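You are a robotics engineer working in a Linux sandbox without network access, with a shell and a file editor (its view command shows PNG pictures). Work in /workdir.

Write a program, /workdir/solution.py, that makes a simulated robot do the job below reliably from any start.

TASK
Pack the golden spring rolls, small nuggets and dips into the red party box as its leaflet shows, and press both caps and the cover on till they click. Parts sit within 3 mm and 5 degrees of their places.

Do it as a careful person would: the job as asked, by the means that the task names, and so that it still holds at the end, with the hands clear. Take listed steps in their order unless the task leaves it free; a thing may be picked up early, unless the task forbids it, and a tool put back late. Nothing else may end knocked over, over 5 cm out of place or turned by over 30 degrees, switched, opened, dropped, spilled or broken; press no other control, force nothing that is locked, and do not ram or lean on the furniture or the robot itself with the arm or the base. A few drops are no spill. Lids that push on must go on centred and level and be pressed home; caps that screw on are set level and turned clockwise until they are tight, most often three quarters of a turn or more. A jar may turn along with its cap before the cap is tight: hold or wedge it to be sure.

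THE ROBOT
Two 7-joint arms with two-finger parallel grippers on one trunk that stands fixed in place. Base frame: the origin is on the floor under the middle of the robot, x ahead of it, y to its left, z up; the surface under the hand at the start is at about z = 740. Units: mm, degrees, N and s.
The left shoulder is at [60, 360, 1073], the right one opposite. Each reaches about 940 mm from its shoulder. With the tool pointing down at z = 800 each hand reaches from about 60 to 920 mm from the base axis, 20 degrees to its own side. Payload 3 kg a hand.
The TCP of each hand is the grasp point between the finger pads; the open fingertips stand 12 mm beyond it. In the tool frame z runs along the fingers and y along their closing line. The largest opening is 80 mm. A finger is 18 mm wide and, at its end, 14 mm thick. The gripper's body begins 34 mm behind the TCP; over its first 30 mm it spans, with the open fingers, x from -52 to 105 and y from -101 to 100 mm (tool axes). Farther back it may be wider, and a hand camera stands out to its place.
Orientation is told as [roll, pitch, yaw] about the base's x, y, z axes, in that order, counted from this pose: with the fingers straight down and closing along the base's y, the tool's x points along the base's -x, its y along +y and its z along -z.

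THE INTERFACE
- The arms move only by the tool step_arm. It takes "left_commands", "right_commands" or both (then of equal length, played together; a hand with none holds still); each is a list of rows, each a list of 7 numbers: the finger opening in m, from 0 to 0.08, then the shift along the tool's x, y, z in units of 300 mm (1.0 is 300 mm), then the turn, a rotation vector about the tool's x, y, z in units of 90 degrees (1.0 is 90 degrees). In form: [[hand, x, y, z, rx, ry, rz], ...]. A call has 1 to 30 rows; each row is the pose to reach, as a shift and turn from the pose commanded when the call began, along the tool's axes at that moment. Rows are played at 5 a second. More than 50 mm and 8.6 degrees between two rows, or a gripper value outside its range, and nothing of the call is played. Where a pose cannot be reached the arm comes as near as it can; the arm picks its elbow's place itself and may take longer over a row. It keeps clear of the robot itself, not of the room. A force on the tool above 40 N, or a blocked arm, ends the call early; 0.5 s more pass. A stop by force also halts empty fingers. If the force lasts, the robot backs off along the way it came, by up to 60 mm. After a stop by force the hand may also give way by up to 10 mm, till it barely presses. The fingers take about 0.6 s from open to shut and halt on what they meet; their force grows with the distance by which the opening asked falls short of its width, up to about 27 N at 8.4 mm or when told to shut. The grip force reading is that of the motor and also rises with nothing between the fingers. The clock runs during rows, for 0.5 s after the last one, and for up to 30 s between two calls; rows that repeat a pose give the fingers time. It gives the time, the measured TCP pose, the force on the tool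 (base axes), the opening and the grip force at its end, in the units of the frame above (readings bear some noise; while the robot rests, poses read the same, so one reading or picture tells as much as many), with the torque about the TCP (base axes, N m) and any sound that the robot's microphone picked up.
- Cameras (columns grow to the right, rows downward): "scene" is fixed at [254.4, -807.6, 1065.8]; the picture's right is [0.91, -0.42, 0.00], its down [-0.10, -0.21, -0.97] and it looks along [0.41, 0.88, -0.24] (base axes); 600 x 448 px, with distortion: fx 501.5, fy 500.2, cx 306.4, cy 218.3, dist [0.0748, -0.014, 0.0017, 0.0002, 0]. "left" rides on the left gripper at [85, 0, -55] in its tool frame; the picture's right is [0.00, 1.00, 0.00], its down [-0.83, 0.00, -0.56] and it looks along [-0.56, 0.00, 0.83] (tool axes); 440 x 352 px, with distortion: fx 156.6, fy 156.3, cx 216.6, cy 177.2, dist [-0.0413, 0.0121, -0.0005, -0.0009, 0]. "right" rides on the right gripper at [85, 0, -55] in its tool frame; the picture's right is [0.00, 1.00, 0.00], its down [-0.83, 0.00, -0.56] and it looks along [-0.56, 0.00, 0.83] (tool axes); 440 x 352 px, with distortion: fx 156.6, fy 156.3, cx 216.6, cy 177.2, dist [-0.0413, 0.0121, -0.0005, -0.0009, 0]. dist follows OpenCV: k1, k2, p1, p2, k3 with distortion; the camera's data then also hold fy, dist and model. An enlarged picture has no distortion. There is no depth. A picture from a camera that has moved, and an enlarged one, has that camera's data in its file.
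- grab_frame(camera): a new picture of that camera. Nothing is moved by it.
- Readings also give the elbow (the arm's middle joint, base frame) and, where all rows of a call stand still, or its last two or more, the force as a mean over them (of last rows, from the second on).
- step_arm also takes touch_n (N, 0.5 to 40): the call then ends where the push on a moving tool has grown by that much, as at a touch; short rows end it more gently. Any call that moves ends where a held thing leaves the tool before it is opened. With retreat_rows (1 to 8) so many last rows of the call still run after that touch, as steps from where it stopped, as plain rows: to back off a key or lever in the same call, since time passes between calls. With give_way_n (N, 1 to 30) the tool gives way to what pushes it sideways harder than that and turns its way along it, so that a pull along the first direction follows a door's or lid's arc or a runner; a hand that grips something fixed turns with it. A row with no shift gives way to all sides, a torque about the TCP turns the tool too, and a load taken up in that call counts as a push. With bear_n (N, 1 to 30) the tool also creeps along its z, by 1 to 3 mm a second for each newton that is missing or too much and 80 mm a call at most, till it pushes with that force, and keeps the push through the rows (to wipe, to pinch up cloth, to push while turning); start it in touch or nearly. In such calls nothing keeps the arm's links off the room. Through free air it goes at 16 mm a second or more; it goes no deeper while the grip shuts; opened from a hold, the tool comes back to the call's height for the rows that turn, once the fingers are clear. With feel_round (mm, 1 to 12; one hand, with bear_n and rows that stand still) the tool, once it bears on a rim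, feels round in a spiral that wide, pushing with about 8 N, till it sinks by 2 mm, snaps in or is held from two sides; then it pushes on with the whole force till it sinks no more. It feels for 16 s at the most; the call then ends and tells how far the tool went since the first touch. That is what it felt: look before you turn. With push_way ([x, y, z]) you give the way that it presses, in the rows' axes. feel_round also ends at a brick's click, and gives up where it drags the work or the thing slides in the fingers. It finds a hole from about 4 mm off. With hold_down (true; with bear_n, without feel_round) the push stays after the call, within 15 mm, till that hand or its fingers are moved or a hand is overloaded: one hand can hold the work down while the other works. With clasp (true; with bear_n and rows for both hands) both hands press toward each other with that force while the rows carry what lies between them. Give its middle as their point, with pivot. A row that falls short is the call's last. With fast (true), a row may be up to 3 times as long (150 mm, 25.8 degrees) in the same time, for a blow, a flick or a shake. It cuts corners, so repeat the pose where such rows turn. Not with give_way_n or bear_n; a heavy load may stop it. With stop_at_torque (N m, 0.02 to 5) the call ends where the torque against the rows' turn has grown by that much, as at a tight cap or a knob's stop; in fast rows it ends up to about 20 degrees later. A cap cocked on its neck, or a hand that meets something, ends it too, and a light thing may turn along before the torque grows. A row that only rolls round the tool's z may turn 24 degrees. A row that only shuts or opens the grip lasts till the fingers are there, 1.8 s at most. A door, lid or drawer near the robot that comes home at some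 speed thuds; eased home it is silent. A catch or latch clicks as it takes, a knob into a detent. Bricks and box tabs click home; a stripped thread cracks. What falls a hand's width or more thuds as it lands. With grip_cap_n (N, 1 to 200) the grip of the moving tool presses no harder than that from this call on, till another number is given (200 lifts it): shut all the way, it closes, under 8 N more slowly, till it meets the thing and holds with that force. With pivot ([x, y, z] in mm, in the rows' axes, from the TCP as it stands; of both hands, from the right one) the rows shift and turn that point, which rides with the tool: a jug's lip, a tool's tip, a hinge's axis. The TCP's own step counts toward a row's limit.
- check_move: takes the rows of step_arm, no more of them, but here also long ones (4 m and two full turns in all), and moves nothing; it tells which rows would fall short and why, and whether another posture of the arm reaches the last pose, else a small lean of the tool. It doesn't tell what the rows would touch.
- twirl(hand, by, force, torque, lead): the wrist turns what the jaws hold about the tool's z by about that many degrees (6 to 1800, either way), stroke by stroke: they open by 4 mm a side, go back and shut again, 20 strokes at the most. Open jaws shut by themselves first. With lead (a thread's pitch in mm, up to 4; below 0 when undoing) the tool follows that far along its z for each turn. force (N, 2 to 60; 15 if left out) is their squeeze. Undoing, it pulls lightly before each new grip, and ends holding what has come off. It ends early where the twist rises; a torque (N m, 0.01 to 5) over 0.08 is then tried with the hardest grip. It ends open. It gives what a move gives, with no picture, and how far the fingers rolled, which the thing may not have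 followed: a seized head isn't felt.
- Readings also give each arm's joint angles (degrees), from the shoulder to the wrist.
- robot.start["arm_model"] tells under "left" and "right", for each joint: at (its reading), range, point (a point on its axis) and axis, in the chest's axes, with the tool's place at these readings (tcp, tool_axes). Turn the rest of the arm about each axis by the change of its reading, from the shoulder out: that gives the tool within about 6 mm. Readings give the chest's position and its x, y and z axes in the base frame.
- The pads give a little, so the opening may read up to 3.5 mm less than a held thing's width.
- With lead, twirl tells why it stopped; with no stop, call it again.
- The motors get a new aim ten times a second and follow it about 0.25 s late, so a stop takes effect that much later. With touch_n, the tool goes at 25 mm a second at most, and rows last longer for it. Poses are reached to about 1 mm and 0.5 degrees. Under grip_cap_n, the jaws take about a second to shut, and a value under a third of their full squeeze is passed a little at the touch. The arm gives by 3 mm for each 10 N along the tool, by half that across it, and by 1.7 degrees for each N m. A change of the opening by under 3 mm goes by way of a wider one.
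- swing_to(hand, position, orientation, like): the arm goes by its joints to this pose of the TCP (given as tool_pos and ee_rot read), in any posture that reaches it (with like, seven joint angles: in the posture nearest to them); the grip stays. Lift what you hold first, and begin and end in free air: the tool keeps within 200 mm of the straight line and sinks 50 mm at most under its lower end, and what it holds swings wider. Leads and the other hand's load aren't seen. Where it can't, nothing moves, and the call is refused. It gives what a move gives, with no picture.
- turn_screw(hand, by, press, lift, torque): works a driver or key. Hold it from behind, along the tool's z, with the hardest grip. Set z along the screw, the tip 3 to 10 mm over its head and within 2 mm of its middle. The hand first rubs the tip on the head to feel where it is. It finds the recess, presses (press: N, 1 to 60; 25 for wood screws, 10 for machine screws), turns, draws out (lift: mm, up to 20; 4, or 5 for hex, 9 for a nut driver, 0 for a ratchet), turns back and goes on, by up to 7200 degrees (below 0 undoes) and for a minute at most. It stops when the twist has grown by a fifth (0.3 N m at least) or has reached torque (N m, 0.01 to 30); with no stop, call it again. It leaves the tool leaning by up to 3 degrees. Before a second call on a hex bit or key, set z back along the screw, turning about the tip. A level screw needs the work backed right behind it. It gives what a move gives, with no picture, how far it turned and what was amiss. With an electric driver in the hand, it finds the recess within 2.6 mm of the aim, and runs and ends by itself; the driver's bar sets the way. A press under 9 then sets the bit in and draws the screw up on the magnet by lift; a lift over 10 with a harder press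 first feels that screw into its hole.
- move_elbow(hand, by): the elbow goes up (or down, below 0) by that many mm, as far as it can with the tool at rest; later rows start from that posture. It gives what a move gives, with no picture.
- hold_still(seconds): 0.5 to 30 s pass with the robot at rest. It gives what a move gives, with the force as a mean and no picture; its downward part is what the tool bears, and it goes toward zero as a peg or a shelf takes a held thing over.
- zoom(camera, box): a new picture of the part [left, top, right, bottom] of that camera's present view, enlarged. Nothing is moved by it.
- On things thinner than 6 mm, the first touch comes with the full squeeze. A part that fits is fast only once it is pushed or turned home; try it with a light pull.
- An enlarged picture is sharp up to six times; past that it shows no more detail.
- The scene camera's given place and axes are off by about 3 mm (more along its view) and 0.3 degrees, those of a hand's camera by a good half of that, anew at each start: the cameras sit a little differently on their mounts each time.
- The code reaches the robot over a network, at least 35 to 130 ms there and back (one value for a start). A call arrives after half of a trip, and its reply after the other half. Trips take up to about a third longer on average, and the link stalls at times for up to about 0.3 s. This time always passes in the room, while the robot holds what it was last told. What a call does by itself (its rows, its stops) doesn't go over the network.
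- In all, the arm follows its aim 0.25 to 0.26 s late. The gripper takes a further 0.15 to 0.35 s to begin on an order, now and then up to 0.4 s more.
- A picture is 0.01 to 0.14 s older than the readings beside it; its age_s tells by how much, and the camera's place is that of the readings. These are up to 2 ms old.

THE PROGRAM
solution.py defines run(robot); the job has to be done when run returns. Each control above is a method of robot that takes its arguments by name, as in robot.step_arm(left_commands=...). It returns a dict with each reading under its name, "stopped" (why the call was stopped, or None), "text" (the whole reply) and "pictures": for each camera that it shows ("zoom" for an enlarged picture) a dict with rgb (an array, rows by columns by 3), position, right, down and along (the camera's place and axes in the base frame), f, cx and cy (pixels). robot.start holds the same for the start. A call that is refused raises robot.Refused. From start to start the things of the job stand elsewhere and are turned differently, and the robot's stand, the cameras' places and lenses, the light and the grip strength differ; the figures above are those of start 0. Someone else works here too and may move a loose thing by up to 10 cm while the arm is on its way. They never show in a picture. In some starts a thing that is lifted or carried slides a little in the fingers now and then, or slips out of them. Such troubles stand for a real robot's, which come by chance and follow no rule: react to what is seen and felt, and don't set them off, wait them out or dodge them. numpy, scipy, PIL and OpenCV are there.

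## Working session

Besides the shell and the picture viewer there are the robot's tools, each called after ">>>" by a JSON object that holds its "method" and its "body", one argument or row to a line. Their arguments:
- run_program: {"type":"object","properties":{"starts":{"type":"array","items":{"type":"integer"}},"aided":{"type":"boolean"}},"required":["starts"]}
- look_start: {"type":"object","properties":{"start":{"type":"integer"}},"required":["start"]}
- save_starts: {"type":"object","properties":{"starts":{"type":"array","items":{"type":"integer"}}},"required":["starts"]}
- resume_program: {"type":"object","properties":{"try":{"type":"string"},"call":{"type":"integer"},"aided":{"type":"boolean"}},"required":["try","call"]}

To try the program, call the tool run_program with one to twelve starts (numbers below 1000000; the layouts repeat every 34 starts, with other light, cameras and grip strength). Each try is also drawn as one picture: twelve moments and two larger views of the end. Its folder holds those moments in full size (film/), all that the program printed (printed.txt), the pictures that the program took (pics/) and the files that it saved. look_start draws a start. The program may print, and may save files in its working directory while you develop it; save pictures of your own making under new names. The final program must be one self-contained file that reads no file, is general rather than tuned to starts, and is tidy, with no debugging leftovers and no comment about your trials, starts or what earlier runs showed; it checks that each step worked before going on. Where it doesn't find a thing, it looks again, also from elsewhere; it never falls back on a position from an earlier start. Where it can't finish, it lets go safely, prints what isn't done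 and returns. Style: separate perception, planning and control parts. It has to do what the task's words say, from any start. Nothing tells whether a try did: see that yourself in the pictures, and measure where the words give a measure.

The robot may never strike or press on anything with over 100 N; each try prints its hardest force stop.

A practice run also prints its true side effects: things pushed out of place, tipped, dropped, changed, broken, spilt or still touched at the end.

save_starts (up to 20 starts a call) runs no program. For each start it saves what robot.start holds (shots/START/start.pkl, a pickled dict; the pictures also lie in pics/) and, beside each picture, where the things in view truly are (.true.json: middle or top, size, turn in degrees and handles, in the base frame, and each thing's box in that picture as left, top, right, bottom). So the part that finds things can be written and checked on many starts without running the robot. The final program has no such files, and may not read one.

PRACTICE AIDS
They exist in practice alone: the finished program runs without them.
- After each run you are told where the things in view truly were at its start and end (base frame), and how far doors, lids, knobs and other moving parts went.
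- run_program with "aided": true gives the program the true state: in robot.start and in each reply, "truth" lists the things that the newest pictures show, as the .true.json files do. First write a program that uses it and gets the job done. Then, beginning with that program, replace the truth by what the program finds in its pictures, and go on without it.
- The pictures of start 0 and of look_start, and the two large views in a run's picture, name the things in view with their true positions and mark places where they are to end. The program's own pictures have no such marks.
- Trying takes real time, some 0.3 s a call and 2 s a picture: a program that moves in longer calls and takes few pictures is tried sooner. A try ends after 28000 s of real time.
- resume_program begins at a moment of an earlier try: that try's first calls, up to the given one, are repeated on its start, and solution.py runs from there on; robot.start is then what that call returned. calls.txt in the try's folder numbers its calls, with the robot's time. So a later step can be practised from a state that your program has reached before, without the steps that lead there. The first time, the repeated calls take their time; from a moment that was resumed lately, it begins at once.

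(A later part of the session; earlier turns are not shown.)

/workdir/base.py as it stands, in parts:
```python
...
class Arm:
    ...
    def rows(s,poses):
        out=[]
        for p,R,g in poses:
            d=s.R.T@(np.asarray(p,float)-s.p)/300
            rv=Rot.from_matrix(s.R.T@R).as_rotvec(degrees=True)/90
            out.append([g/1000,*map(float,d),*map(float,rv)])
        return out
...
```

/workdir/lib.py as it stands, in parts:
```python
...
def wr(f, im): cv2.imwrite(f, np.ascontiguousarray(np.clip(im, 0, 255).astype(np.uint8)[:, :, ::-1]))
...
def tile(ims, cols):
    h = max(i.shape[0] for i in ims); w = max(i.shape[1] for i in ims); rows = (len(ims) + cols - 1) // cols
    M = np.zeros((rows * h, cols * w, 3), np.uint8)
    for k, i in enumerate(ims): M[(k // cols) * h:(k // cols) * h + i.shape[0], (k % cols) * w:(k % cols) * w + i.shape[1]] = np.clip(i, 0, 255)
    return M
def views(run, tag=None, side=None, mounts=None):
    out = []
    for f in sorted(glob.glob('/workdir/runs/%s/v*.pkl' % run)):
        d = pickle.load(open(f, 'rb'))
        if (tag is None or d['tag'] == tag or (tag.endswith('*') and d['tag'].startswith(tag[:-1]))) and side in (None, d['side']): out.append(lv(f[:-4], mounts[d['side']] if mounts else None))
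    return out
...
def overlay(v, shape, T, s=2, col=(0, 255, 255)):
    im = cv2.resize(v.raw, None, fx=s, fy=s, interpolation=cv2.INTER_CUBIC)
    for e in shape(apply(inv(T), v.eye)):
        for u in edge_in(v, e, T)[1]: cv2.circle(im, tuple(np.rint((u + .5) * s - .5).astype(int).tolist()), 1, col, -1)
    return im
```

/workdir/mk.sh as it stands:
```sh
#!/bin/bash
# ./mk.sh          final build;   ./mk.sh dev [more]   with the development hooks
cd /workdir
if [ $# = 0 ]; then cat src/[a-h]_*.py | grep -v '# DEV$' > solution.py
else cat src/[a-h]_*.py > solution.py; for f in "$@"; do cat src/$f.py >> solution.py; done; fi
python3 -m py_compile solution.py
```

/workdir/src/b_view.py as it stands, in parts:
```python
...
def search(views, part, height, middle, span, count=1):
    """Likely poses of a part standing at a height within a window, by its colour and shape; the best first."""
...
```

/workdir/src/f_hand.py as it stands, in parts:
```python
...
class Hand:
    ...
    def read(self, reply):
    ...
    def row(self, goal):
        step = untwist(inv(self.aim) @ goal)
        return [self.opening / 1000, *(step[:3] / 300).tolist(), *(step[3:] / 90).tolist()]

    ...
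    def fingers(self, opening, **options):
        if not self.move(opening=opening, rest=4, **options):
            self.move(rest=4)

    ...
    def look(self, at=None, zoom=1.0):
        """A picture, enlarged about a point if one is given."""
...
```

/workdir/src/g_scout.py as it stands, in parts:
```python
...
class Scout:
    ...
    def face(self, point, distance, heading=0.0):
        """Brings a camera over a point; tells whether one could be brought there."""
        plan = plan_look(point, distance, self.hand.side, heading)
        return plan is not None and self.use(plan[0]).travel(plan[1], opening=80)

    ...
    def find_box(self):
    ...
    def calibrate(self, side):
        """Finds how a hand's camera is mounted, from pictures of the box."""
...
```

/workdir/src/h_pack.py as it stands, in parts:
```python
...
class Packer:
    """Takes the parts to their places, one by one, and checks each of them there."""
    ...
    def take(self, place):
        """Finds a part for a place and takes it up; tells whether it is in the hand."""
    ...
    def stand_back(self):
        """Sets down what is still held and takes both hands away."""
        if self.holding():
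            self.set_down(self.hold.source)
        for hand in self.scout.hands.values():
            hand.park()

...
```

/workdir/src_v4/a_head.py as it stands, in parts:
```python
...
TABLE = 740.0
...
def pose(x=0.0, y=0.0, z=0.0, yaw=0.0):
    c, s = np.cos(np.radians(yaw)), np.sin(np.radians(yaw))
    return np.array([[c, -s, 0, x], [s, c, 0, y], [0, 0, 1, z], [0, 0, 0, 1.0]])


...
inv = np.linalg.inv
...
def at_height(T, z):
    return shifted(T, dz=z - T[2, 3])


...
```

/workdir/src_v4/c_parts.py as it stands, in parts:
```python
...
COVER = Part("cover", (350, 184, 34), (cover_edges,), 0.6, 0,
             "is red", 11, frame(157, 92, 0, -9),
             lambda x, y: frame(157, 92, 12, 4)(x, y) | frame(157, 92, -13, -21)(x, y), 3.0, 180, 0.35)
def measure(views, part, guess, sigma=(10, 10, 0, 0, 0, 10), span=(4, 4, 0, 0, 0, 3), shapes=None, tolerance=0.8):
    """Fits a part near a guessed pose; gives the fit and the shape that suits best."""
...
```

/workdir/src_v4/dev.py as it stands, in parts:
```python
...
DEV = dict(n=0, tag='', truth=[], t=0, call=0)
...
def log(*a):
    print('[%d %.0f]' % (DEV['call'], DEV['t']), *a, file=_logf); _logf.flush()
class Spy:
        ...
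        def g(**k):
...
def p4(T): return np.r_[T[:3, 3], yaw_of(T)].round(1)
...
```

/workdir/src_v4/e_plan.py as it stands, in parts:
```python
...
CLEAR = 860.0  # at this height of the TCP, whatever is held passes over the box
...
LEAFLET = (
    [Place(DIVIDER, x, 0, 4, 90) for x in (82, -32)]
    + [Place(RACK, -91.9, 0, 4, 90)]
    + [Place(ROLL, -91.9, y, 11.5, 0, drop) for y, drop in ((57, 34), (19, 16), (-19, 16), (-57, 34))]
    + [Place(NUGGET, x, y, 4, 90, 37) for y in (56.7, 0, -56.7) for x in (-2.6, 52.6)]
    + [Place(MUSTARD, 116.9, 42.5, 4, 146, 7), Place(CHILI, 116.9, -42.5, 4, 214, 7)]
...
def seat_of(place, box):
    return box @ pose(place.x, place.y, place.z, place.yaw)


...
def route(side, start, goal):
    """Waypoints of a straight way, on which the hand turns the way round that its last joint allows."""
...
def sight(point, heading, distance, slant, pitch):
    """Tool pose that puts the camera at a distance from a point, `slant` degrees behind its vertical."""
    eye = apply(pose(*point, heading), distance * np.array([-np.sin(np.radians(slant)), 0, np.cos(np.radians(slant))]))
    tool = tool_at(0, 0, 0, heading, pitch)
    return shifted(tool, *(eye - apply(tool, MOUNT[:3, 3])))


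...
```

```bash
cd /workdir && for f in runs/011_start36 runs/011_start41 runs/013_start37 runs/014_start44 runs/014_start50 runs/017_start69 runs/017_start79; do echo "## $f"; grep -B3 -A2 "left the tool" $f/log.txt | sed 's/  */ /g; s/; the commanded pose is now the measured one//' | cut -c1-130; done; grep -c LOST runs/01*/log.txt runs/02[0-7]*/log.txt | grep -v ':0'; echo; sed -n '/== rack/,/== roll/p' runs/051_start204/log.txt | sed 's/  */ /g' | cut -c1-140 | head -14
```

```text
## runs/011_start36
[430 698] snap open v132 T[-0. -0.2 0. 0. ] t0 62.2
[431 700] gap 50.1 [ 0.7 0.8 -0.3]
[432 700] snap shut v133 T[-0. -0.2 0. 0. ] t0 50.1
[433 702] ! ['stopped in row 4 (right hand): the held thing left the tool']
[434 704] pick failed [ -0.2 0.7 -25.1 -0.1 -0.3 0.2] [-0.8 -0.6 -0.4]
[435 705] sightings mustard dip [(np.float64(0.98), 808.5, 16.5)]
## runs/011_start41
[170 319] over v065 [ 596.9 -132. 744. 6.5] 0.88 T[ 0.1 0. -0.5 0.5] t0 alone 0.82 [0.3 0.2 0. 0. ]
[174 325] at grasp [-0.3 -1.2 0.4 -0.1 0. -0.2] [ 0.1 -0.6 -0.1]
[175 325] snap open v066 T[ 0.1 0. -0.5 0.5] t0 34.9
[176 328] ! ['stopped in row 3 (left hand): the held thing left the tool']
[176 328] gap 28.1 [-0.1 -0.8 1.1]
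[177 328] snap shut v067 T[ 0. -1. -0.5 0.5] t0 28.1
## runs/013_start37
[71 131] over v026 [558.8 333.2 746. -4.2] 0.97 T[-0.7 -0.3 0. 0.2] t0 alone 1.00 [-0.1 -0. 0. -0. ]
[74 138] descend [ 0. -0.2 -0.7 -0. 0.1 0.1] [0.2 0. 0.5]
[75 140] gap 3.5 [-0.1 0.6 0.1]
[76 143] ! ['stopped in row 4 (left hand): the held thing left the tool']
[77 144] LOST 0.0 [556.8 333.5 860.3 -4.3]
[79 146] around divider [[561.1, 332.7]]
## runs/014_start44
[92 170] gap 3.4 [-0.2 0.2 0.2]
[96 175] box v034 [-0.3 0.1 0. -0. ] 0.96 0.96 [0.9 0.5 0.4] T[-0.1 0.2 0. -0.4] t0
[96 175] held T[ 0.5 -0.1 0.6 -0.3] t0
[97 178] ! ['stopped in row 4 (left hand): the held thing left the tool']
[97 178] LOST 0.0 [550.5 148.3 840.3 6.3]
[97 178] PUT FAILED False [550.5 148.3 840.3 6.3]
## runs/014_start50
[721 1311] over v150 [605.1 477.2 740. 3. ] 0.93 T? alone 1.00 [1.3 0. 0. 0. ]
[728 1326] descend [-0.1 -0.4 -0.4 0. 0. 0.1] [-0.1 1. 0. ]
[729 1328] gap 13.8 [0.3 1.1 0.5]
[730 1331] ! ['stopped in row 4 (left hand): the held thing left the tool']
[731 1332] LOST 0.1 [605. 475.9 859.1 2.9]
[733 1334] around cover [[604.0, 476.2]]
## runs/017_start69
[601 1116] over v110 [ 857.9 -248.4 740. -0. ] 1.00 T? alone 1.00 [ 0.1 0.2 0. -0. ]
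[606 1124] descend [-0.3 -0.2 -0.3 -0.2 -0.2 0.1] [-0.2 -0.6 -0.6]
[607 1126] gap 55.6 [-0.2 -0.1 -0.1]
[611 1133] ! ['stopped in row 5 (right hand): the held thing left the tool']
[612 1134] let go 58.9 [-0.2 -0.1 0.2]
[617 1144] around cap [[675.0, -186.9]]
## runs/017_start79
[75 141] over v025 [574.7 340.7 746. -0.8] 1.00 T[-0.7 0.3 0. -0.2] t0 alone 1.00 [-0.1 0. 0. 0. ]
[84 155] descend [-0.5 0. 0.1 0. 0. 0.1] [ 0. -0.7 0.6]
[85 157] gap 3.4 [ 0. -0.1 0.5]
[88 162] ! ['stopped in row 9 (left hand): the held thing left the tool']
[88 162] LOST 0.0 [552.6 147.1 858.6 -0.9]
[88 162] PUT FAILED False [552.6 147.1 858.6 -0.9]
runs/013_start37/log.txt:1
runs/014_start44/log.txt:1
runs/014_start50/log.txt:1
runs/017_start79/log.txt:1

[98 179] == rack (-91.9, 0, 4, 90, 0.0)
[98 179] sightings rack [(0.59, 753.5, 272.0), (0.34, 503.0, -215.5), (0.3, 518.0, -310.0), (0.28, 885.5, 255.5), (0.25, 671.0, -166.0), (0.
[100 191] close rack v030 0.71 [750.7 271.1 739.7 -86.9] 0.95 0 T[ 0.1 0.3 0.3 -0.1] t0
[100 191] plan ('left', array([750.7, 271.1, 758.7, -86.9]), array([543.2, 192. , 763. , 8.6]))
[102 196] over z 740.4 0.07
[102 196] over v031 [750.6 270.8 740. -86.9] 0.93 T[-0.2 0.4 0. -0.1] t0 alone 0.92 [ 0.5 -0.1 0. 0. ]
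[108 208] descend [ 0.1 -0.3 -0.2 0.3 -0. -0. ] [ 0.3 -0.6 0.3]
[109 213] gap 3.9 [-0.5 0.1 -0.3]
[110 215] PICK FAILED [-0.1 -0.2 0. -0.1 0.1 -0.1] [ 0.6 -0.7 -0.4]
[114 222] around rack [[779.2, 239.6]]
[116 226] close rack v033 0.63 [778.5 239.2 739.6 -86.8] 0.95 0 T[ 0.2 -0.5 0.4 -0.2] t0
[116 226] plan ('left', array([778.5, 239.2, 758.6, -86.8]), array([543.2, 192. , 763. , 8.6]))
[118 231] over z 740.3 0.07
[118 231] over v034 [778.4 238.8 740. -86.8] 0.93 T[-0.2 -0.3 0. -0.2] t0 alone 0.93 [ 0.4 -0.1 0. -0. ]
```

```bash
cd /workdir && cat > src/x_drop4.py <<'EOF'


def run(robot):
    robot = Spy(robot)
    rng = np.random.default_rng(int(abs(robot.start['left_tool_pos'][0]) * 10) + 3)
    p = Packer(robot); s = p.scout
    s.find_box()
    for side in ("right", "left"): s.calibrate(side)
    place = LEAFLET[-1]
    if not any(p.take(place) for _ in range(4)): return
    h = p.hold.hand
    goal = sight(s.box[:3, 3], 0, 330, 8, 10) if rng.random() < 0.4 else at_height(seat_of(place, s.box) @ inv(p.hold.offset), CLEAR)
    path = [h.aim] + route(h.side, h.aim, goal) + [goal] * 3
    k = int(rng.integers(2, len(path) - 3)); rows = []
    for i, q in enumerate(path[:k + 3]):
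        h.opening = 0 if i < k else 30; rows.append(h.row(q))
    h.read(h.robot.step_arm(**{h.side + '_commands': rows})); h.aim = h.pose
    h.fingers(0); log('  TEST DROP row', k, 'of', len(path), p4(h.pose), 'box', p4(s.box))
    lost = h.pose @ p.hold.offset; p.hold = None
    middle = np.r_[lost[:2, 3], TABLE + 25]
    DEV['tag'] = 'fallen'
    for step in ((-60, 0, 0), (40, 90, 0), (40, -90, 0)):
        if s.face(middle + step, 280):
            DEV['extra'] = dict(lost=lost, box=s.box); s.hand.look()
    p.stand_back()
EOF
./mk.sh dev x_drop4
```

```text
(no output)
```

>>> {"method": "run_program", "body": {
  "starts": [205,206,208,209,211,212,214,215],
  "aided": true
}}

```text
start 205: the program ran to its end; ended at 130 s after 72 calls; force stops 0; side effects: none; picture: runs/052_start205/film.png
truly, at the start (base frame, mm): party box middle [608.0, 131.0, 766.0], turned -89.0 degrees; gold divider middle [618.0, 343.0, 768.0], turned -90.0 degrees; gold divider middle [618.0, 313.0, 768.0], turned -90.0 degrees; roll rack middle [775.0, 178.0, 749.0], turned -1.0 degrees; golden spring roll middle [577.0, -112.0, 755.0], turned 2.0 degrees; golden spring roll middle [580.0, -160.0, 755.0], turned -3.0 degrees; golden spring roll middle [576.0, -208.0, 755.0], turned 1.0 degrees; golden spring roll middle [578.0, -256.0, 755.0], turned -4.0 degrees; small nugget middle [675.0, -122.0, 754.0], turned 7.0 degrees; small nugget middle [674.0, -186.0, 754.0], turned -11.0 degrees; small nugget middle [673.0, -250.0, 754.0], turned 3.0 degrees; small nugget middle [743.0, -123.0, 754.0], turned -7.0 degrees; small nugget middle [742.0, -187.0, 754.0], turned 11.0 degrees; small nugget middle [741.0, -251.0, 754.0], turned -4.0 degrees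; chili dip cup middle [764.0, 44.0, 756.0], turned -89.0 degrees; mustard dip cup middle [755.0, -29.0, 756.0], turned -90.0 degrees
truly, at the end (base frame, mm): party box middle [608.0, 131.0, 766.0], turned -89.0 degrees; gold divider middle [623.0, 348.0, 776.0], turned -90.0 degrees; gold divider middle [622.0, 315.0, 773.0], turned -90.0 degrees; roll rack middle [775.0, 178.0, 749.0], turned -1.0 degrees; golden spring roll middle [577.0, -112.0, 755.0], turned 2.0 degrees; golden spring roll middle [580.0, -160.0, 755.0], turned -3.0 degrees; golden spring roll middle [576.0, -208.0, 755.0], turned 1.0 degrees; golden spring roll middle [578.0, -256.0, 755.0], turned -4.0 degrees; small nugget middle [675.0, -122.0, 754.0], turned 7.0 degrees; small nugget middle [674.0, -186.0, 754.0], turned -11.0 degrees; small nugget middle [673.0, -250.0, 754.0], turned 3.0 degrees; small nugget middle [743.0, -123.0, 754.0], turned -7.0 degrees; small nugget middle [742.0, -187.0, 754.0], turned 11.0 degrees; small nugget middle [741.0, -251.0, 754.0], turned -4.0 degrees; chili dip cup middle [764.0, 44.0, 756.0], turned -89.0 degrees; mustard dip cup middle [755.0, -29.0, 756.0], turned -90.0 degrees

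start 206: the program ran to its end; ended at 124 s after 68 calls; force stops 0; side effects: none; picture: runs/052_start206/film.png
truly, at the start (base frame, mm): party box middle [562.0, 119.0, 766.0], turned -88.0 degrees; gold divider middle [576.0, 342.0, 768.0], turned -99.0 degrees; gold divider middle [572.0, 313.0, 768.0], turned -99.0 degrees; roll rack middle [770.0, 205.0, 749.0], turned -1.0 degrees; golden spring roll middle [585.0, -141.0, 755.0], turned 10.0 degrees; golden spring roll middle [594.0, -188.0, 755.0], turned 5.0 degrees; golden spring roll middle [597.0, -236.0, 755.0], turned 9.0 degrees; golden spring roll middle [606.0, -284.0, 755.0], turned 4.0 degrees; small nugget middle [683.0, -136.0, 754.0], turned 15.0 degrees; small nugget middle [691.0, -200.0, 754.0], turned -3.0 degrees; small nugget middle [699.0, -263.0, 754.0], turned 11.0 degrees; small nugget middle [750.0, -128.0, 754.0], turned 1.0 degrees; small nugget middle [759.0, -191.0, 754.0], turned 19.0 degrees; small nugget middle [767.0, -255.0, 754.0], turned 4.0 degrees; chili dip cup middle [706.0, 57.0, 756.0], turned -111.0 degrees; mustard dip cup middle [804.0, 17.0, 756.0], turned -100.0 degrees
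truly, at the end (base frame, mm): party box middle [562.0, 119.0, 766.0], turned -88.0 degrees; gold divider middle [576.0, 342.0, 768.0], turned -99.0 degrees; gold divider middle [572.0, 313.0, 768.0], turned -99.0 degrees; roll rack middle [770.0, 205.0, 749.0], turned -1.0 degrees; golden spring roll middle [585.0, -141.0, 755.0], turned 10.0 degrees; golden spring roll middle [594.0, -188.0, 755.0], turned 5.0 degrees; golden spring roll middle [597.0, -236.0, 755.0], turned 9.0 degrees; golden spring roll middle [606.0, -284.0, 755.0], turned 4.0 degrees; small nugget middle [683.0, -136.0, 754.0], turned 15.0 degrees; small nugget middle [691.0, -200.0, 754.0], turned -3.0 degrees; small nugget middle [699.0, -263.0, 754.0], turned 11.0 degrees; small nugget middle [750.0, -128.0, 754.0], turned 1.0 degrees; small nugget middle [759.0, -191.0, 754.0], turned 19.0 degrees; small nugget middle [767.0, -255.0, 754.0], turned 4.0 degrees; chili dip cup middle [706.0, 57.0, 756.0], turned -111.0 degrees; mustard dip cup middle [804.0, 17.0, 756.0], turned -100.0 degrees

start 208: the program ran to its end; ended at 133 s after 71 calls; force stops 0; side effects: none; picture: runs/052_start208/film.png
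truly, at the start (base frame, mm): party box middle [618.0, 98.0, 766.0], turned -89.0 degrees; gold divider middle [710.0, 341.0, 768.0], turned -91.0 degrees; gold divider middle [709.0, 311.0, 768.0], turned -91.0 degrees; roll rack middle [780.0, 190.0, 749.0], turned 0.0 degrees; golden spring roll middle [567.0, -122.0, 755.0], turned 3.0 degrees; golden spring roll middle [571.0, -170.0, 755.0], turned -2.0 degrees; golden spring roll middle [568.0, -218.0, 755.0], turned 2.0 degrees; golden spring roll middle [571.0, -266.0, 755.0], turned -3.0 degrees; small nugget middle [665.0, -130.0, 754.0], turned 8.0 degrees; small nugget middle [666.0, -194.0, 754.0], turned -10.0 degrees; small nugget middle [666.0, -258.0, 754.0], turned 4.0 degrees; small nugget middle [733.0, -130.0, 754.0], turned -6.0 degrees; small nugget middle [734.0, -194.0, 754.0], turned 12.0 degrees; small nugget middle [734.0, -258.0, 754.0], turned -3.0 degrees; chili dip cup middle [801.0, 58.0, 756.0], turned -75.0 degrees; mustard dip cup middle [766.0, -32.0, 756.0], turned -92.0 degrees
truly, at the end (base frame, mm): party box middle [618.0, 98.0, 766.0], turned -89.0 degrees; gold divider middle [716.0, 337.0, 768.0], turned -92.0 degrees; gold divider middle [709.0, 310.0, 768.0], turned -93.0 degrees; roll rack middle [780.0, 190.0, 749.0], turned 0.0 degrees; golden spring roll middle [567.0, -122.0, 755.0], turned 3.0 degrees; golden spring roll middle [571.0, -170.0, 755.0], turned -2.0 degrees; golden spring roll middle [568.0, -218.0, 755.0], turned 2.0 degrees; golden spring roll middle [571.0, -266.0, 755.0], turned -3.0 degrees; small nugget middle [665.0, -130.0, 754.0], turned 8.0 degrees; small nugget middle [666.0, -194.0, 754.0], turned -10.0 degrees; small nugget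 middle [666.0, -258.0, 754.0], turned 4.0 degrees; small nugget middle [733.0, -130.0, 754.0], turned -6.0 degrees; small nugget middle [734.0, -194.0, 754.0], turned 12.0 degrees; small nugget middle [734.0, -258.0, 754.0], turned -3.0 degrees; chili dip cup middle [801.0, 58.0, 756.0], turned -75.0 degrees; mustard dip cup middle [766.0, -32.0, 756.0], turned -92.0 degrees

start 209: the program ran to its end; ended at 133 s after 73 calls; force stops 0; side effects: none; picture: runs/052_start209/film.png
truly, at the start (base frame, mm): party box middle [573.0, 126.0, 766.0], turned -94.0 degrees; gold divider middle [692.0, 343.0, 768.0], turned -91.0 degrees; gold divider middle [692.0, 313.0, 768.0], turned -91.0 degrees; roll rack middle [764.0, 203.0, 749.0], turned 0.0 degrees; golden spring roll middle [508.0, -103.0, 755.0], turned -2.0 degrees; golden spring roll middle [507.0, -151.0, 755.0], turned -7.0 degrees; golden spring roll middle [500.0, -198.0, 755.0], turned -3.0 degrees; golden spring roll middle [499.0, -246.0, 755.0], turned -8.0 degrees; small nugget middle [605.0, -119.0, 754.0], turned 3.0 degrees; small nugget middle [599.0, -183.0, 754.0], turned -15.0 degrees; small nugget middle [594.0, -246.0, 754.0], turned -1.0 degrees; small nugget middle [672.0, -124.0, 754.0], turned -11.0 degrees; small nugget middle [667.0, -188.0, 754.0], turned 7.0 degrees; small nugget middle [662.0, -252.0, 754.0], turned -8.0 degrees; chili dip cup middle [743.0, 71.0, 756.0], turned -90.0 degrees; mustard dip cup middle [777.0, -91.0, 756.0], turned -121.0 degrees
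truly, at the end (base frame, mm): party box middle [573.0, 126.0, 766.0], turned -94.0 degrees; gold divider middle [692.0, 343.0, 768.0], turned -91.0 degrees; gold divider middle [692.0, 313.0, 768.0], turned -91.0 degrees; roll rack middle [764.0, 203.0, 749.0], turned 0.0 degrees; golden spring roll middle [508.0, -103.0, 755.0], turned -2.0 degrees; golden spring roll middle [507.0, -151.0, 755.0], turned -7.0 degrees; golden spring roll middle [500.0, -198.0, 755.0], turned -3.0 degrees; golden spring roll middle [499.0, -246.0, 755.0], turned -8.0 degrees; small nugget middle [605.0, -119.0, 754.0], turned 3.0 degrees; small nugget middle [599.0, -183.0, 754.0], turned -15.0 degrees; small nugget middle [594.0, -246.0, 754.0], turned -1.0 degrees; small nugget middle [672.0, -124.0, 754.0], turned -11.0 degrees; small nugget middle [667.0, -188.0, 754.0], turned 7.0 degrees; small nugget middle [662.0, -252.0, 754.0], turned -8.0 degrees; chili dip cup middle [743.0, 71.0, 756.0], turned -90.0 degrees; mustard dip cup middle [777.0, -91.0, 756.0], turned -121.0 degrees

start 211: the program ran to its end; ended at 126 s after 71 calls; force stops 0; side effects: none; picture: runs/052_start211/film.png
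truly, at the start (base frame, mm): party box middle [568.0, 115.0, 766.0], turned -74.0 degrees; gold divider middle [618.0, 343.0, 768.0], turned -90.0 degrees; gold divider middle [618.0, 313.0, 768.0], turned -90.0 degrees; roll rack middle [770.0, 186.0, 749.0], turned -2.0 degrees; golden spring roll middle [597.0, -132.0, 755.0], turned 7.0 degrees; golden spring roll middle [603.0, -180.0, 755.0], turned 2.0 degrees; golden spring roll middle [603.0, -228.0, 755.0], turned 6.0 degrees; golden spring roll middle [609.0, -275.0, 755.0], turned 1.0 degrees; small nugget middle [695.0, -134.0, 754.0], turned 12.0 degrees; small nugget middle [699.0, -197.0, 754.0], turned -6.0 degrees; small nugget middle [703.0, -261.0, 754.0], turned 8.0 degrees; small nugget middle [763.0, -129.0, 754.0], turned -2.0 degrees; small nugget middle [767.0, -193.0, 754.0], turned 16.0 degrees; small nugget middle [771.0, -257.0, 754.0], turned 1.0 degrees; chili dip cup middle [750.0, 54.0, 756.0], turned -79.0 degrees; mustard dip cup middle [742.0, -34.0, 756.0], turned -91.0 degrees
truly, at the end (base frame, mm): party box middle [568.0, 115.0, 766.0], turned -74.0 degrees; gold divider middle [621.0, 344.0, 768.0], turned -88.0 degrees; gold divider middle [618.0, 312.0, 768.0], turned -88.0 degrees; roll rack middle [770.0, 186.0, 749.0], turned -2.0 degrees; golden spring roll middle [597.0, -132.0, 755.0], turned 7.0 degrees; golden spring roll middle [603.0, -180.0, 755.0], turned 2.0 degrees; golden spring roll middle [603.0, -228.0, 755.0], turned 6.0 degrees; golden spring roll middle [609.0, -275.0, 755.0], turned 1.0 degrees; small nugget middle [695.0, -134.0, 754.0], turned 12.0 degrees; small nugget middle [699.0, -197.0, 754.0], turned -6.0 degrees; small nugget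 middle [703.0, -261.0, 754.0], turned 8.0 degrees; small nugget middle [763.0, -129.0, 754.0], turned -2.0 degrees; small nugget middle [767.0, -193.0, 754.0], turned 16.0 degrees; small nugget middle [771.0, -257.0, 754.0], turned 1.0 degrees; chili dip cup middle [750.0, 54.0, 756.0], turned -79.0 degrees; mustard dip cup middle [742.0, -34.0, 756.0], turned -91.0 degrees

start 212: the program ran to its end; ended at 134 s after 72 calls; force stops 0; side effects: none; picture: runs/052_start212/film.png
truly, at the start (base frame, mm): party box middle [604.0, 123.0, 766.0], turned -89.0 degrees; gold divider middle [640.0, 337.0, 768.0], turned -90.0 degrees; gold divider middle [640.0, 307.0, 768.0], turned -90.0 degrees; roll rack middle [774.0, 206.0, 749.0], turned 2.0 degrees; golden spring roll middle [569.0, -128.0, 755.0], turned 6.0 degrees; golden spring roll middle [575.0, -176.0, 755.0], turned 1.0 degrees; golden spring roll middle [575.0, -224.0, 755.0], turned 5.0 degrees; golden spring roll middle [580.0, -272.0, 755.0], turned 0.0 degrees; small nugget middle [667.0, -130.0, 754.0], turned 11.0 degrees; small nugget middle [671.0, -194.0, 754.0], turned -7.0 degrees; small nugget middle [675.0, -258.0, 754.0], turned 7.0 degrees; small nugget middle [735.0, -126.0, 754.0], turned -3.0 degrees; small nugget middle [739.0, -190.0, 754.0], turned 15.0 degrees; small nugget middle [743.0, -254.0, 754.0], turned 0.0 degrees; chili dip cup middle [785.0, 53.0, 756.0], turned -104.0 degrees; mustard dip cup middle [737.0, -20.0, 756.0], turned -92.0 degrees
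truly, at the end (base frame, mm): party box middle [604.0, 123.0, 766.0], turned -89.0 degrees; gold divider middle [641.0, 338.0, 768.0], turned -90.0 degrees; gold divider middle [640.0, 307.0, 768.0], turned -90.0 degrees; roll rack middle [774.0, 206.0, 749.0], turned 2.0 degrees; golden spring roll middle [569.0, -128.0, 755.0], turned 6.0 degrees; golden spring roll middle [575.0, -176.0, 755.0], turned 1.0 degrees; golden spring roll middle [575.0, -224.0, 755.0], turned 5.0 degrees; golden spring roll middle [580.0, -272.0, 755.0], turned 0.0 degrees; small nugget middle [667.0, -130.0, 754.0], turned 11.0 degrees; small nugget middle [671.0, -194.0, 754.0], turned -7.0 degrees; small nugget middle [675.0, -258.0, 754.0], turned 7.0 degrees; small nugget middle [735.0, -126.0, 754.0], turned -3.0 degrees; small nugget middle [739.0, -190.0, 754.0], turned 15.0 degrees; small nugget middle [743.0, -254.0, 754.0], turned 0.0 degrees; chili dip cup middle [785.0, 53.0, 756.0], turned -104.0 degrees; mustard dip cup middle [737.0, -20.0, 756.0], turned -92.0 degrees

start 214: the program ran to its end; ended at 125 s after 69 calls; force stops 0; side effects: none; picture: runs/052_start214/film.png
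truly, at the start (base frame, mm): party box middle [555.0, 116.0, 766.0], turned -84.0 degrees; gold divider middle [602.0, 336.0, 768.0], turned -91.0 degrees; gold divider middle [602.0, 306.0, 768.0], turned -91.0 degrees; roll rack middle [771.0, 222.0, 749.0], turned -5.0 degrees; golden spring roll middle [554.0, -125.0, 755.0], turned 2.0 degrees; golden spring roll middle [556.0, -173.0, 755.0], turned -3.0 degrees; golden spring roll middle [551.0, -221.0, 755.0], turned 1.0 degrees; golden spring roll middle [553.0, -269.0, 755.0], turned -4.0 degrees; small nugget middle [651.0, -135.0, 754.0], turned 7.0 degrees; small nugget middle [650.0, -199.0, 754.0], turned -11.0 degrees; small nugget middle [649.0, -263.0, 754.0], turned 3.0 degrees; small nugget middle [719.0, -137.0, 754.0], turned -7.0 degrees; small nugget middle [718.0, -201.0, 754.0], turned 11.0 degrees; small nugget middle [717.0, -265.0, 754.0], turned -4.0 degrees; chili dip cup middle [789.0, 66.0, 756.0], turned -98.0 degrees; mustard dip cup middle [712.0, 9.0, 756.0], turned -107.0 degrees
truly, at the end (base frame, mm): party box middle [555.0, 116.0, 766.0], turned -84.0 degrees; gold divider middle [602.0, 336.0, 768.0], turned -91.0 degrees; gold divider middle [602.0, 306.0, 768.0], turned -91.0 degrees; roll rack middle [771.0, 222.0, 749.0], turned -5.0 degrees; golden spring roll middle [554.0, -125.0, 755.0], turned 2.0 degrees; golden spring roll middle [556.0, -173.0, 755.0], turned -3.0 degrees; golden spring roll middle [551.0, -221.0, 755.0], turned 1.0 degrees; golden spring roll middle [553.0, -269.0, 755.0], turned -4.0 degrees; small nugget middle [651.0, -135.0, 754.0], turned 7.0 degrees; small nugget middle [650.0, -199.0, 754.0], turned -11.0 degrees; small nugget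 middle [649.0, -263.0, 754.0], turned 3.0 degrees; small nugget middle [719.0, -137.0, 754.0], turned -7.0 degrees; small nugget middle [718.0, -201.0, 754.0], turned 11.0 degrees; small nugget middle [717.0, -265.0, 754.0], turned -4.0 degrees; chili dip cup middle [789.0, 66.0, 756.0], turned -98.0 degrees; mustard dip cup middle [712.0, 9.0, 756.0], turned -107.0 degrees

start 215: the program ran to its end; ended at 130 s after 72 calls; force stops 0; side effects: none; picture: runs/052_start215/film.png
truly, at the start (base frame, mm): party box middle [553.0, 116.0, 766.0], turned -91.0 degrees; gold divider middle [574.0, 341.0, 768.0], turned -91.0 degrees; gold divider middle [574.0, 311.0, 768.0], turned -91.0 degrees; roll rack middle [728.0, 182.0, 749.0], turned -9.0 degrees; golden spring roll middle [570.0, -123.0, 755.0], turned 5.0 degrees; golden spring roll middle [575.0, -170.0, 755.0], turned 0.0 degrees; golden spring roll middle [574.0, -219.0, 755.0], turned 4.0 degrees; golden spring roll middle [579.0, -266.0, 755.0], turned -1.0 degrees; small nugget middle [669.0, -127.0, 754.0], turned 10.0 degrees; small nugget middle [671.0, -191.0, 754.0], turned -8.0 degrees; small nugget middle [673.0, -255.0, 754.0], turned 6.0 degrees; small nugget middle [737.0, -124.0, 754.0], turned -4.0 degrees; small nugget middle [739.0, -188.0, 754.0], turned 14.0 degrees; small nugget middle [741.0, -252.0, 754.0], turned -1.0 degrees; chili dip cup middle [779.0, 50.0, 756.0], turned -77.0 degrees; mustard dip cup middle [699.0, 37.0, 756.0], turned -67.0 degrees
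truly, at the end (base frame, mm): party box middle [553.0, 116.0, 766.0], turned -91.0 degrees; gold divider middle [571.0, 338.0, 768.0], turned -91.0 degrees; gold divider middle [574.0, 311.0, 768.0], turned -91.0 degrees; roll rack middle [728.0, 182.0, 749.0], turned -9.0 degrees; golden spring roll middle [570.0, -123.0, 755.0], turned 5.0 degrees; golden spring roll middle [575.0, -170.0, 755.0], turned 0.0 degrees; golden spring roll middle [574.0, -219.0, 755.0], turned 4.0 degrees; golden spring roll middle [579.0, -266.0, 755.0], turned -1.0 degrees; small nugget middle [669.0, -127.0, 754.0], turned 10.0 degrees; small nugget middle [671.0, -191.0, 754.0], turned -8.0 degrees; small nugget middle [673.0, -255.0, 754.0], turned 6.0 degrees; small nugget middle [737.0, -124.0, 754.0], turned -4.0 degrees; small nugget middle [739.0, -188.0, 754.0], turned 14.0 degrees; small nugget middle [741.0, -252.0, 754.0], turned -1.0 degrees; chili dip cup middle [779.0, 50.0, 756.0], turned -77.0 degrees; mustard dip cup middle [699.0, 37.0, 756.0], turned -67.0 degrees
```

```bash
cd /workdir && grep -h "TEST DROP" runs/052*/log.txt | sed 's/  */ /g'; python3 - <<'EOF'
from lib import *
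ims=[]
for run in sorted(glob.glob('runs/052_*')):
    vs=views(run[5:],'fallen'); v=vs[0]; im=v.raw.copy(); cv2.putText(im,run[-3:]+' n=%d'%len(vs),(5,340),0,0.6,(255,255,0),2); ims.append(im)
wr('o.png',tile(ims,4))
EOF
```

```text
[64 117] TEST DROP row 7 of 17 [662.3 235.4 860.7 -60.5] box [607.9 131. 740. -88.6]
[60 112] TEST DROP row 8 of 14 [590.4 119.7 997.6 0.3] box [562.5 118.9 740. -87.6]
[63 121] TEST DROP row 3 of 15 [678.5 299.5 923.1 -0.9] box [618.1 98.4 740. -89. ]
[65 119] TEST DROP row 8 of 17 [598.8 207.4 859.9 -73.4] box [573.6 125.7 740. -94.5]
[63 114] TEST DROP row 4 of 14 [622.8 257.8 942.2 -0.5] box [568.4 115.5 740. -74.4]
[64 120] TEST DROP row 7 of 16 [618.6 211.5 860.1 -67.7] box [604.2 123.3 740. -89.3]
[61 113] TEST DROP row 11 of 15 [582.8 115.4 997. -0.1] box [555. 115.9 740. -83.6]
[64 118] TEST DROP row 2 of 15 [690.6 345. 914.5 0.7] box [553.2 116.6 740. -90.6]
```

View /workdir/o.png

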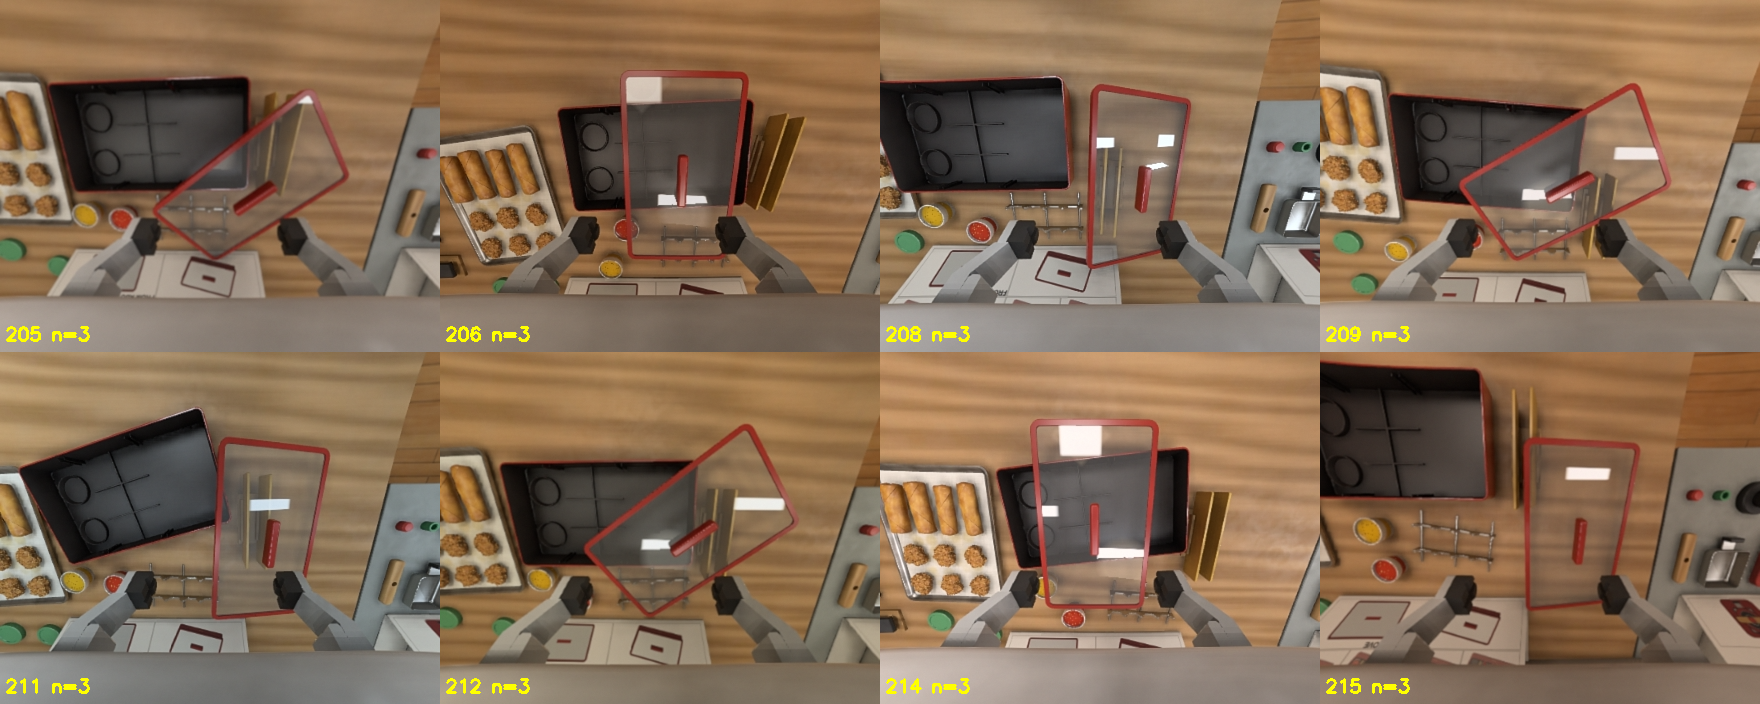

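```bash
cd /workdir && cat > t31.py <<'EOF'
from lib import *
import time
ims=[]
for run in sorted(glob.glob('runs/052_*')):
    vs=views(run[5:],'fallen'); lost=vs[0].d['extra']['lost']; middle=lost[:2,3]; t0=time.time()
    S=[s for h in (10,32,54) for v in vs for s in search([v],COVER._replace(likeness=0.15),TABLE+h,middle,np.array([110,110]),1)]
    fits=[]
    for s in S:
        T=s.pose
        for tol in (6,3,1.5):
            f,_=measure(vs,COVER,T,(20,20,20,10,10,10),None,tolerance=tol); T=f.pose
        fits.append(f)
    f=max(fits,key=lambda f:f.support)
    print(run[-3:],'%.1fs'%(time.time()-t0),p4(f.pose),np.degrees(np.arccos(f.pose[2,2])).round(1),f.spread,[(round(float(s.score),2),round(float(g.support),2)) for s,g in zip(S,fits)])
    ims.append(overlay(vs[0],cover_edges,f.pose,1))
wr('o.png',tile(ims,4))
EOF
python3 t31.py
```

```text
205 19.5s [699.3 293.  780.6 -50.8] 11.6 [0.05 0.03 0.04 0.03 0.03 0.02] [(0.63, 0.9), (0.32, 0.9), (0.66, 0.9), (0.47, 0.5), (0.67, 0.9), (0.34, 0.9), (0.34, 0.9), (0.28, 0.31), (0.39, 0.9)]
206 13.1s [592.2 157.2 792.2  -0.4] 0.3 [0.05 0.02 0.04 0.04 0.03 0.01] [(0.43, 0.36), (0.43, 0.36), (0.39, 0.36), (0.34, 0.36), (0.33, 0.4), (0.33, 0.4), (0.69, 0.98), (0.64, 0.98), (0.59, 0.98)]
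208 17.1s [702.9 369.9 769.3  -2.3] 18.7 [0.05 0.03 0.04 0.03 0.03 0.02] [(0.36, 0.36), (0.45, 0.92), (0.34, 0.92), (0.39, 0.92), (0.43, 0.92), (0.38, 0.92), (0.37, 0.92), (0.32, 0.92), (0.32, 0.36)]
209 18.0s [615.7 256.8 791.6 -60.7] 0.9 [0.04 0.02 0.03 0.03 0.02 0.01] [(0.48, 1.0), (0.44, 1.0), (0.47, 1.0), (0.4, 0.39), (0.35, 0.47), (0.34, 0.47), (0.78, 1.0), (0.77, 1.0), (0.77, 1.0)]
211 18.1s [647.7 345.4 780.3  -3. ] 8.3 [0.05 0.03 0.03 0.03 0.03 0.02] [(0.53, 0.97), (0.36, 0.32), (0.64, 0.97), (0.53, 0.97), (0.62, 0.97), (0.35, 0.97), (0.38, 0.97), (0.28, 0.97), (0.34, 0.97)]
212 17.0s [630.5 269.1 791.7 -52.9] 0.7 [0.04 0.02 0.03 0.03 0.02 0.01] [(0.48, 1.0), (0.47, 1.0), (0.48, 1.0), (0.44, 0.4), (0.35, 0.42), (0.38, 0.4), (0.79, 1.0), (0.74, 1.0), (0.78, 1.0)]
214 17.6s [576.7 112.4 791.9   0.1] 0.1 [0.05 0.02 0.04 0.04 0.03 0.01] [(0.46, 0.62), (0.46, 0.21), (0.45, 0.22), (0.35, 0.38), (0.37, 1.0), (0.35, 1.0), (0.82, 1.0), (0.7, 1.0), (0.66, 1.0)]
215 19.2s [709.9 413.8 765.8   0.3] 9.0 [0.05 0.03 0.05 0.03 0.03 0.02] [(0.62, 0.97), (0.48, 0.97), (0.51, 0.97), (0.42, 0.97), (0.52, 0.97), (0.32, 0.34), (0.39, 0.97), (0.3, 0.97), (0.33, 0.97)]
```

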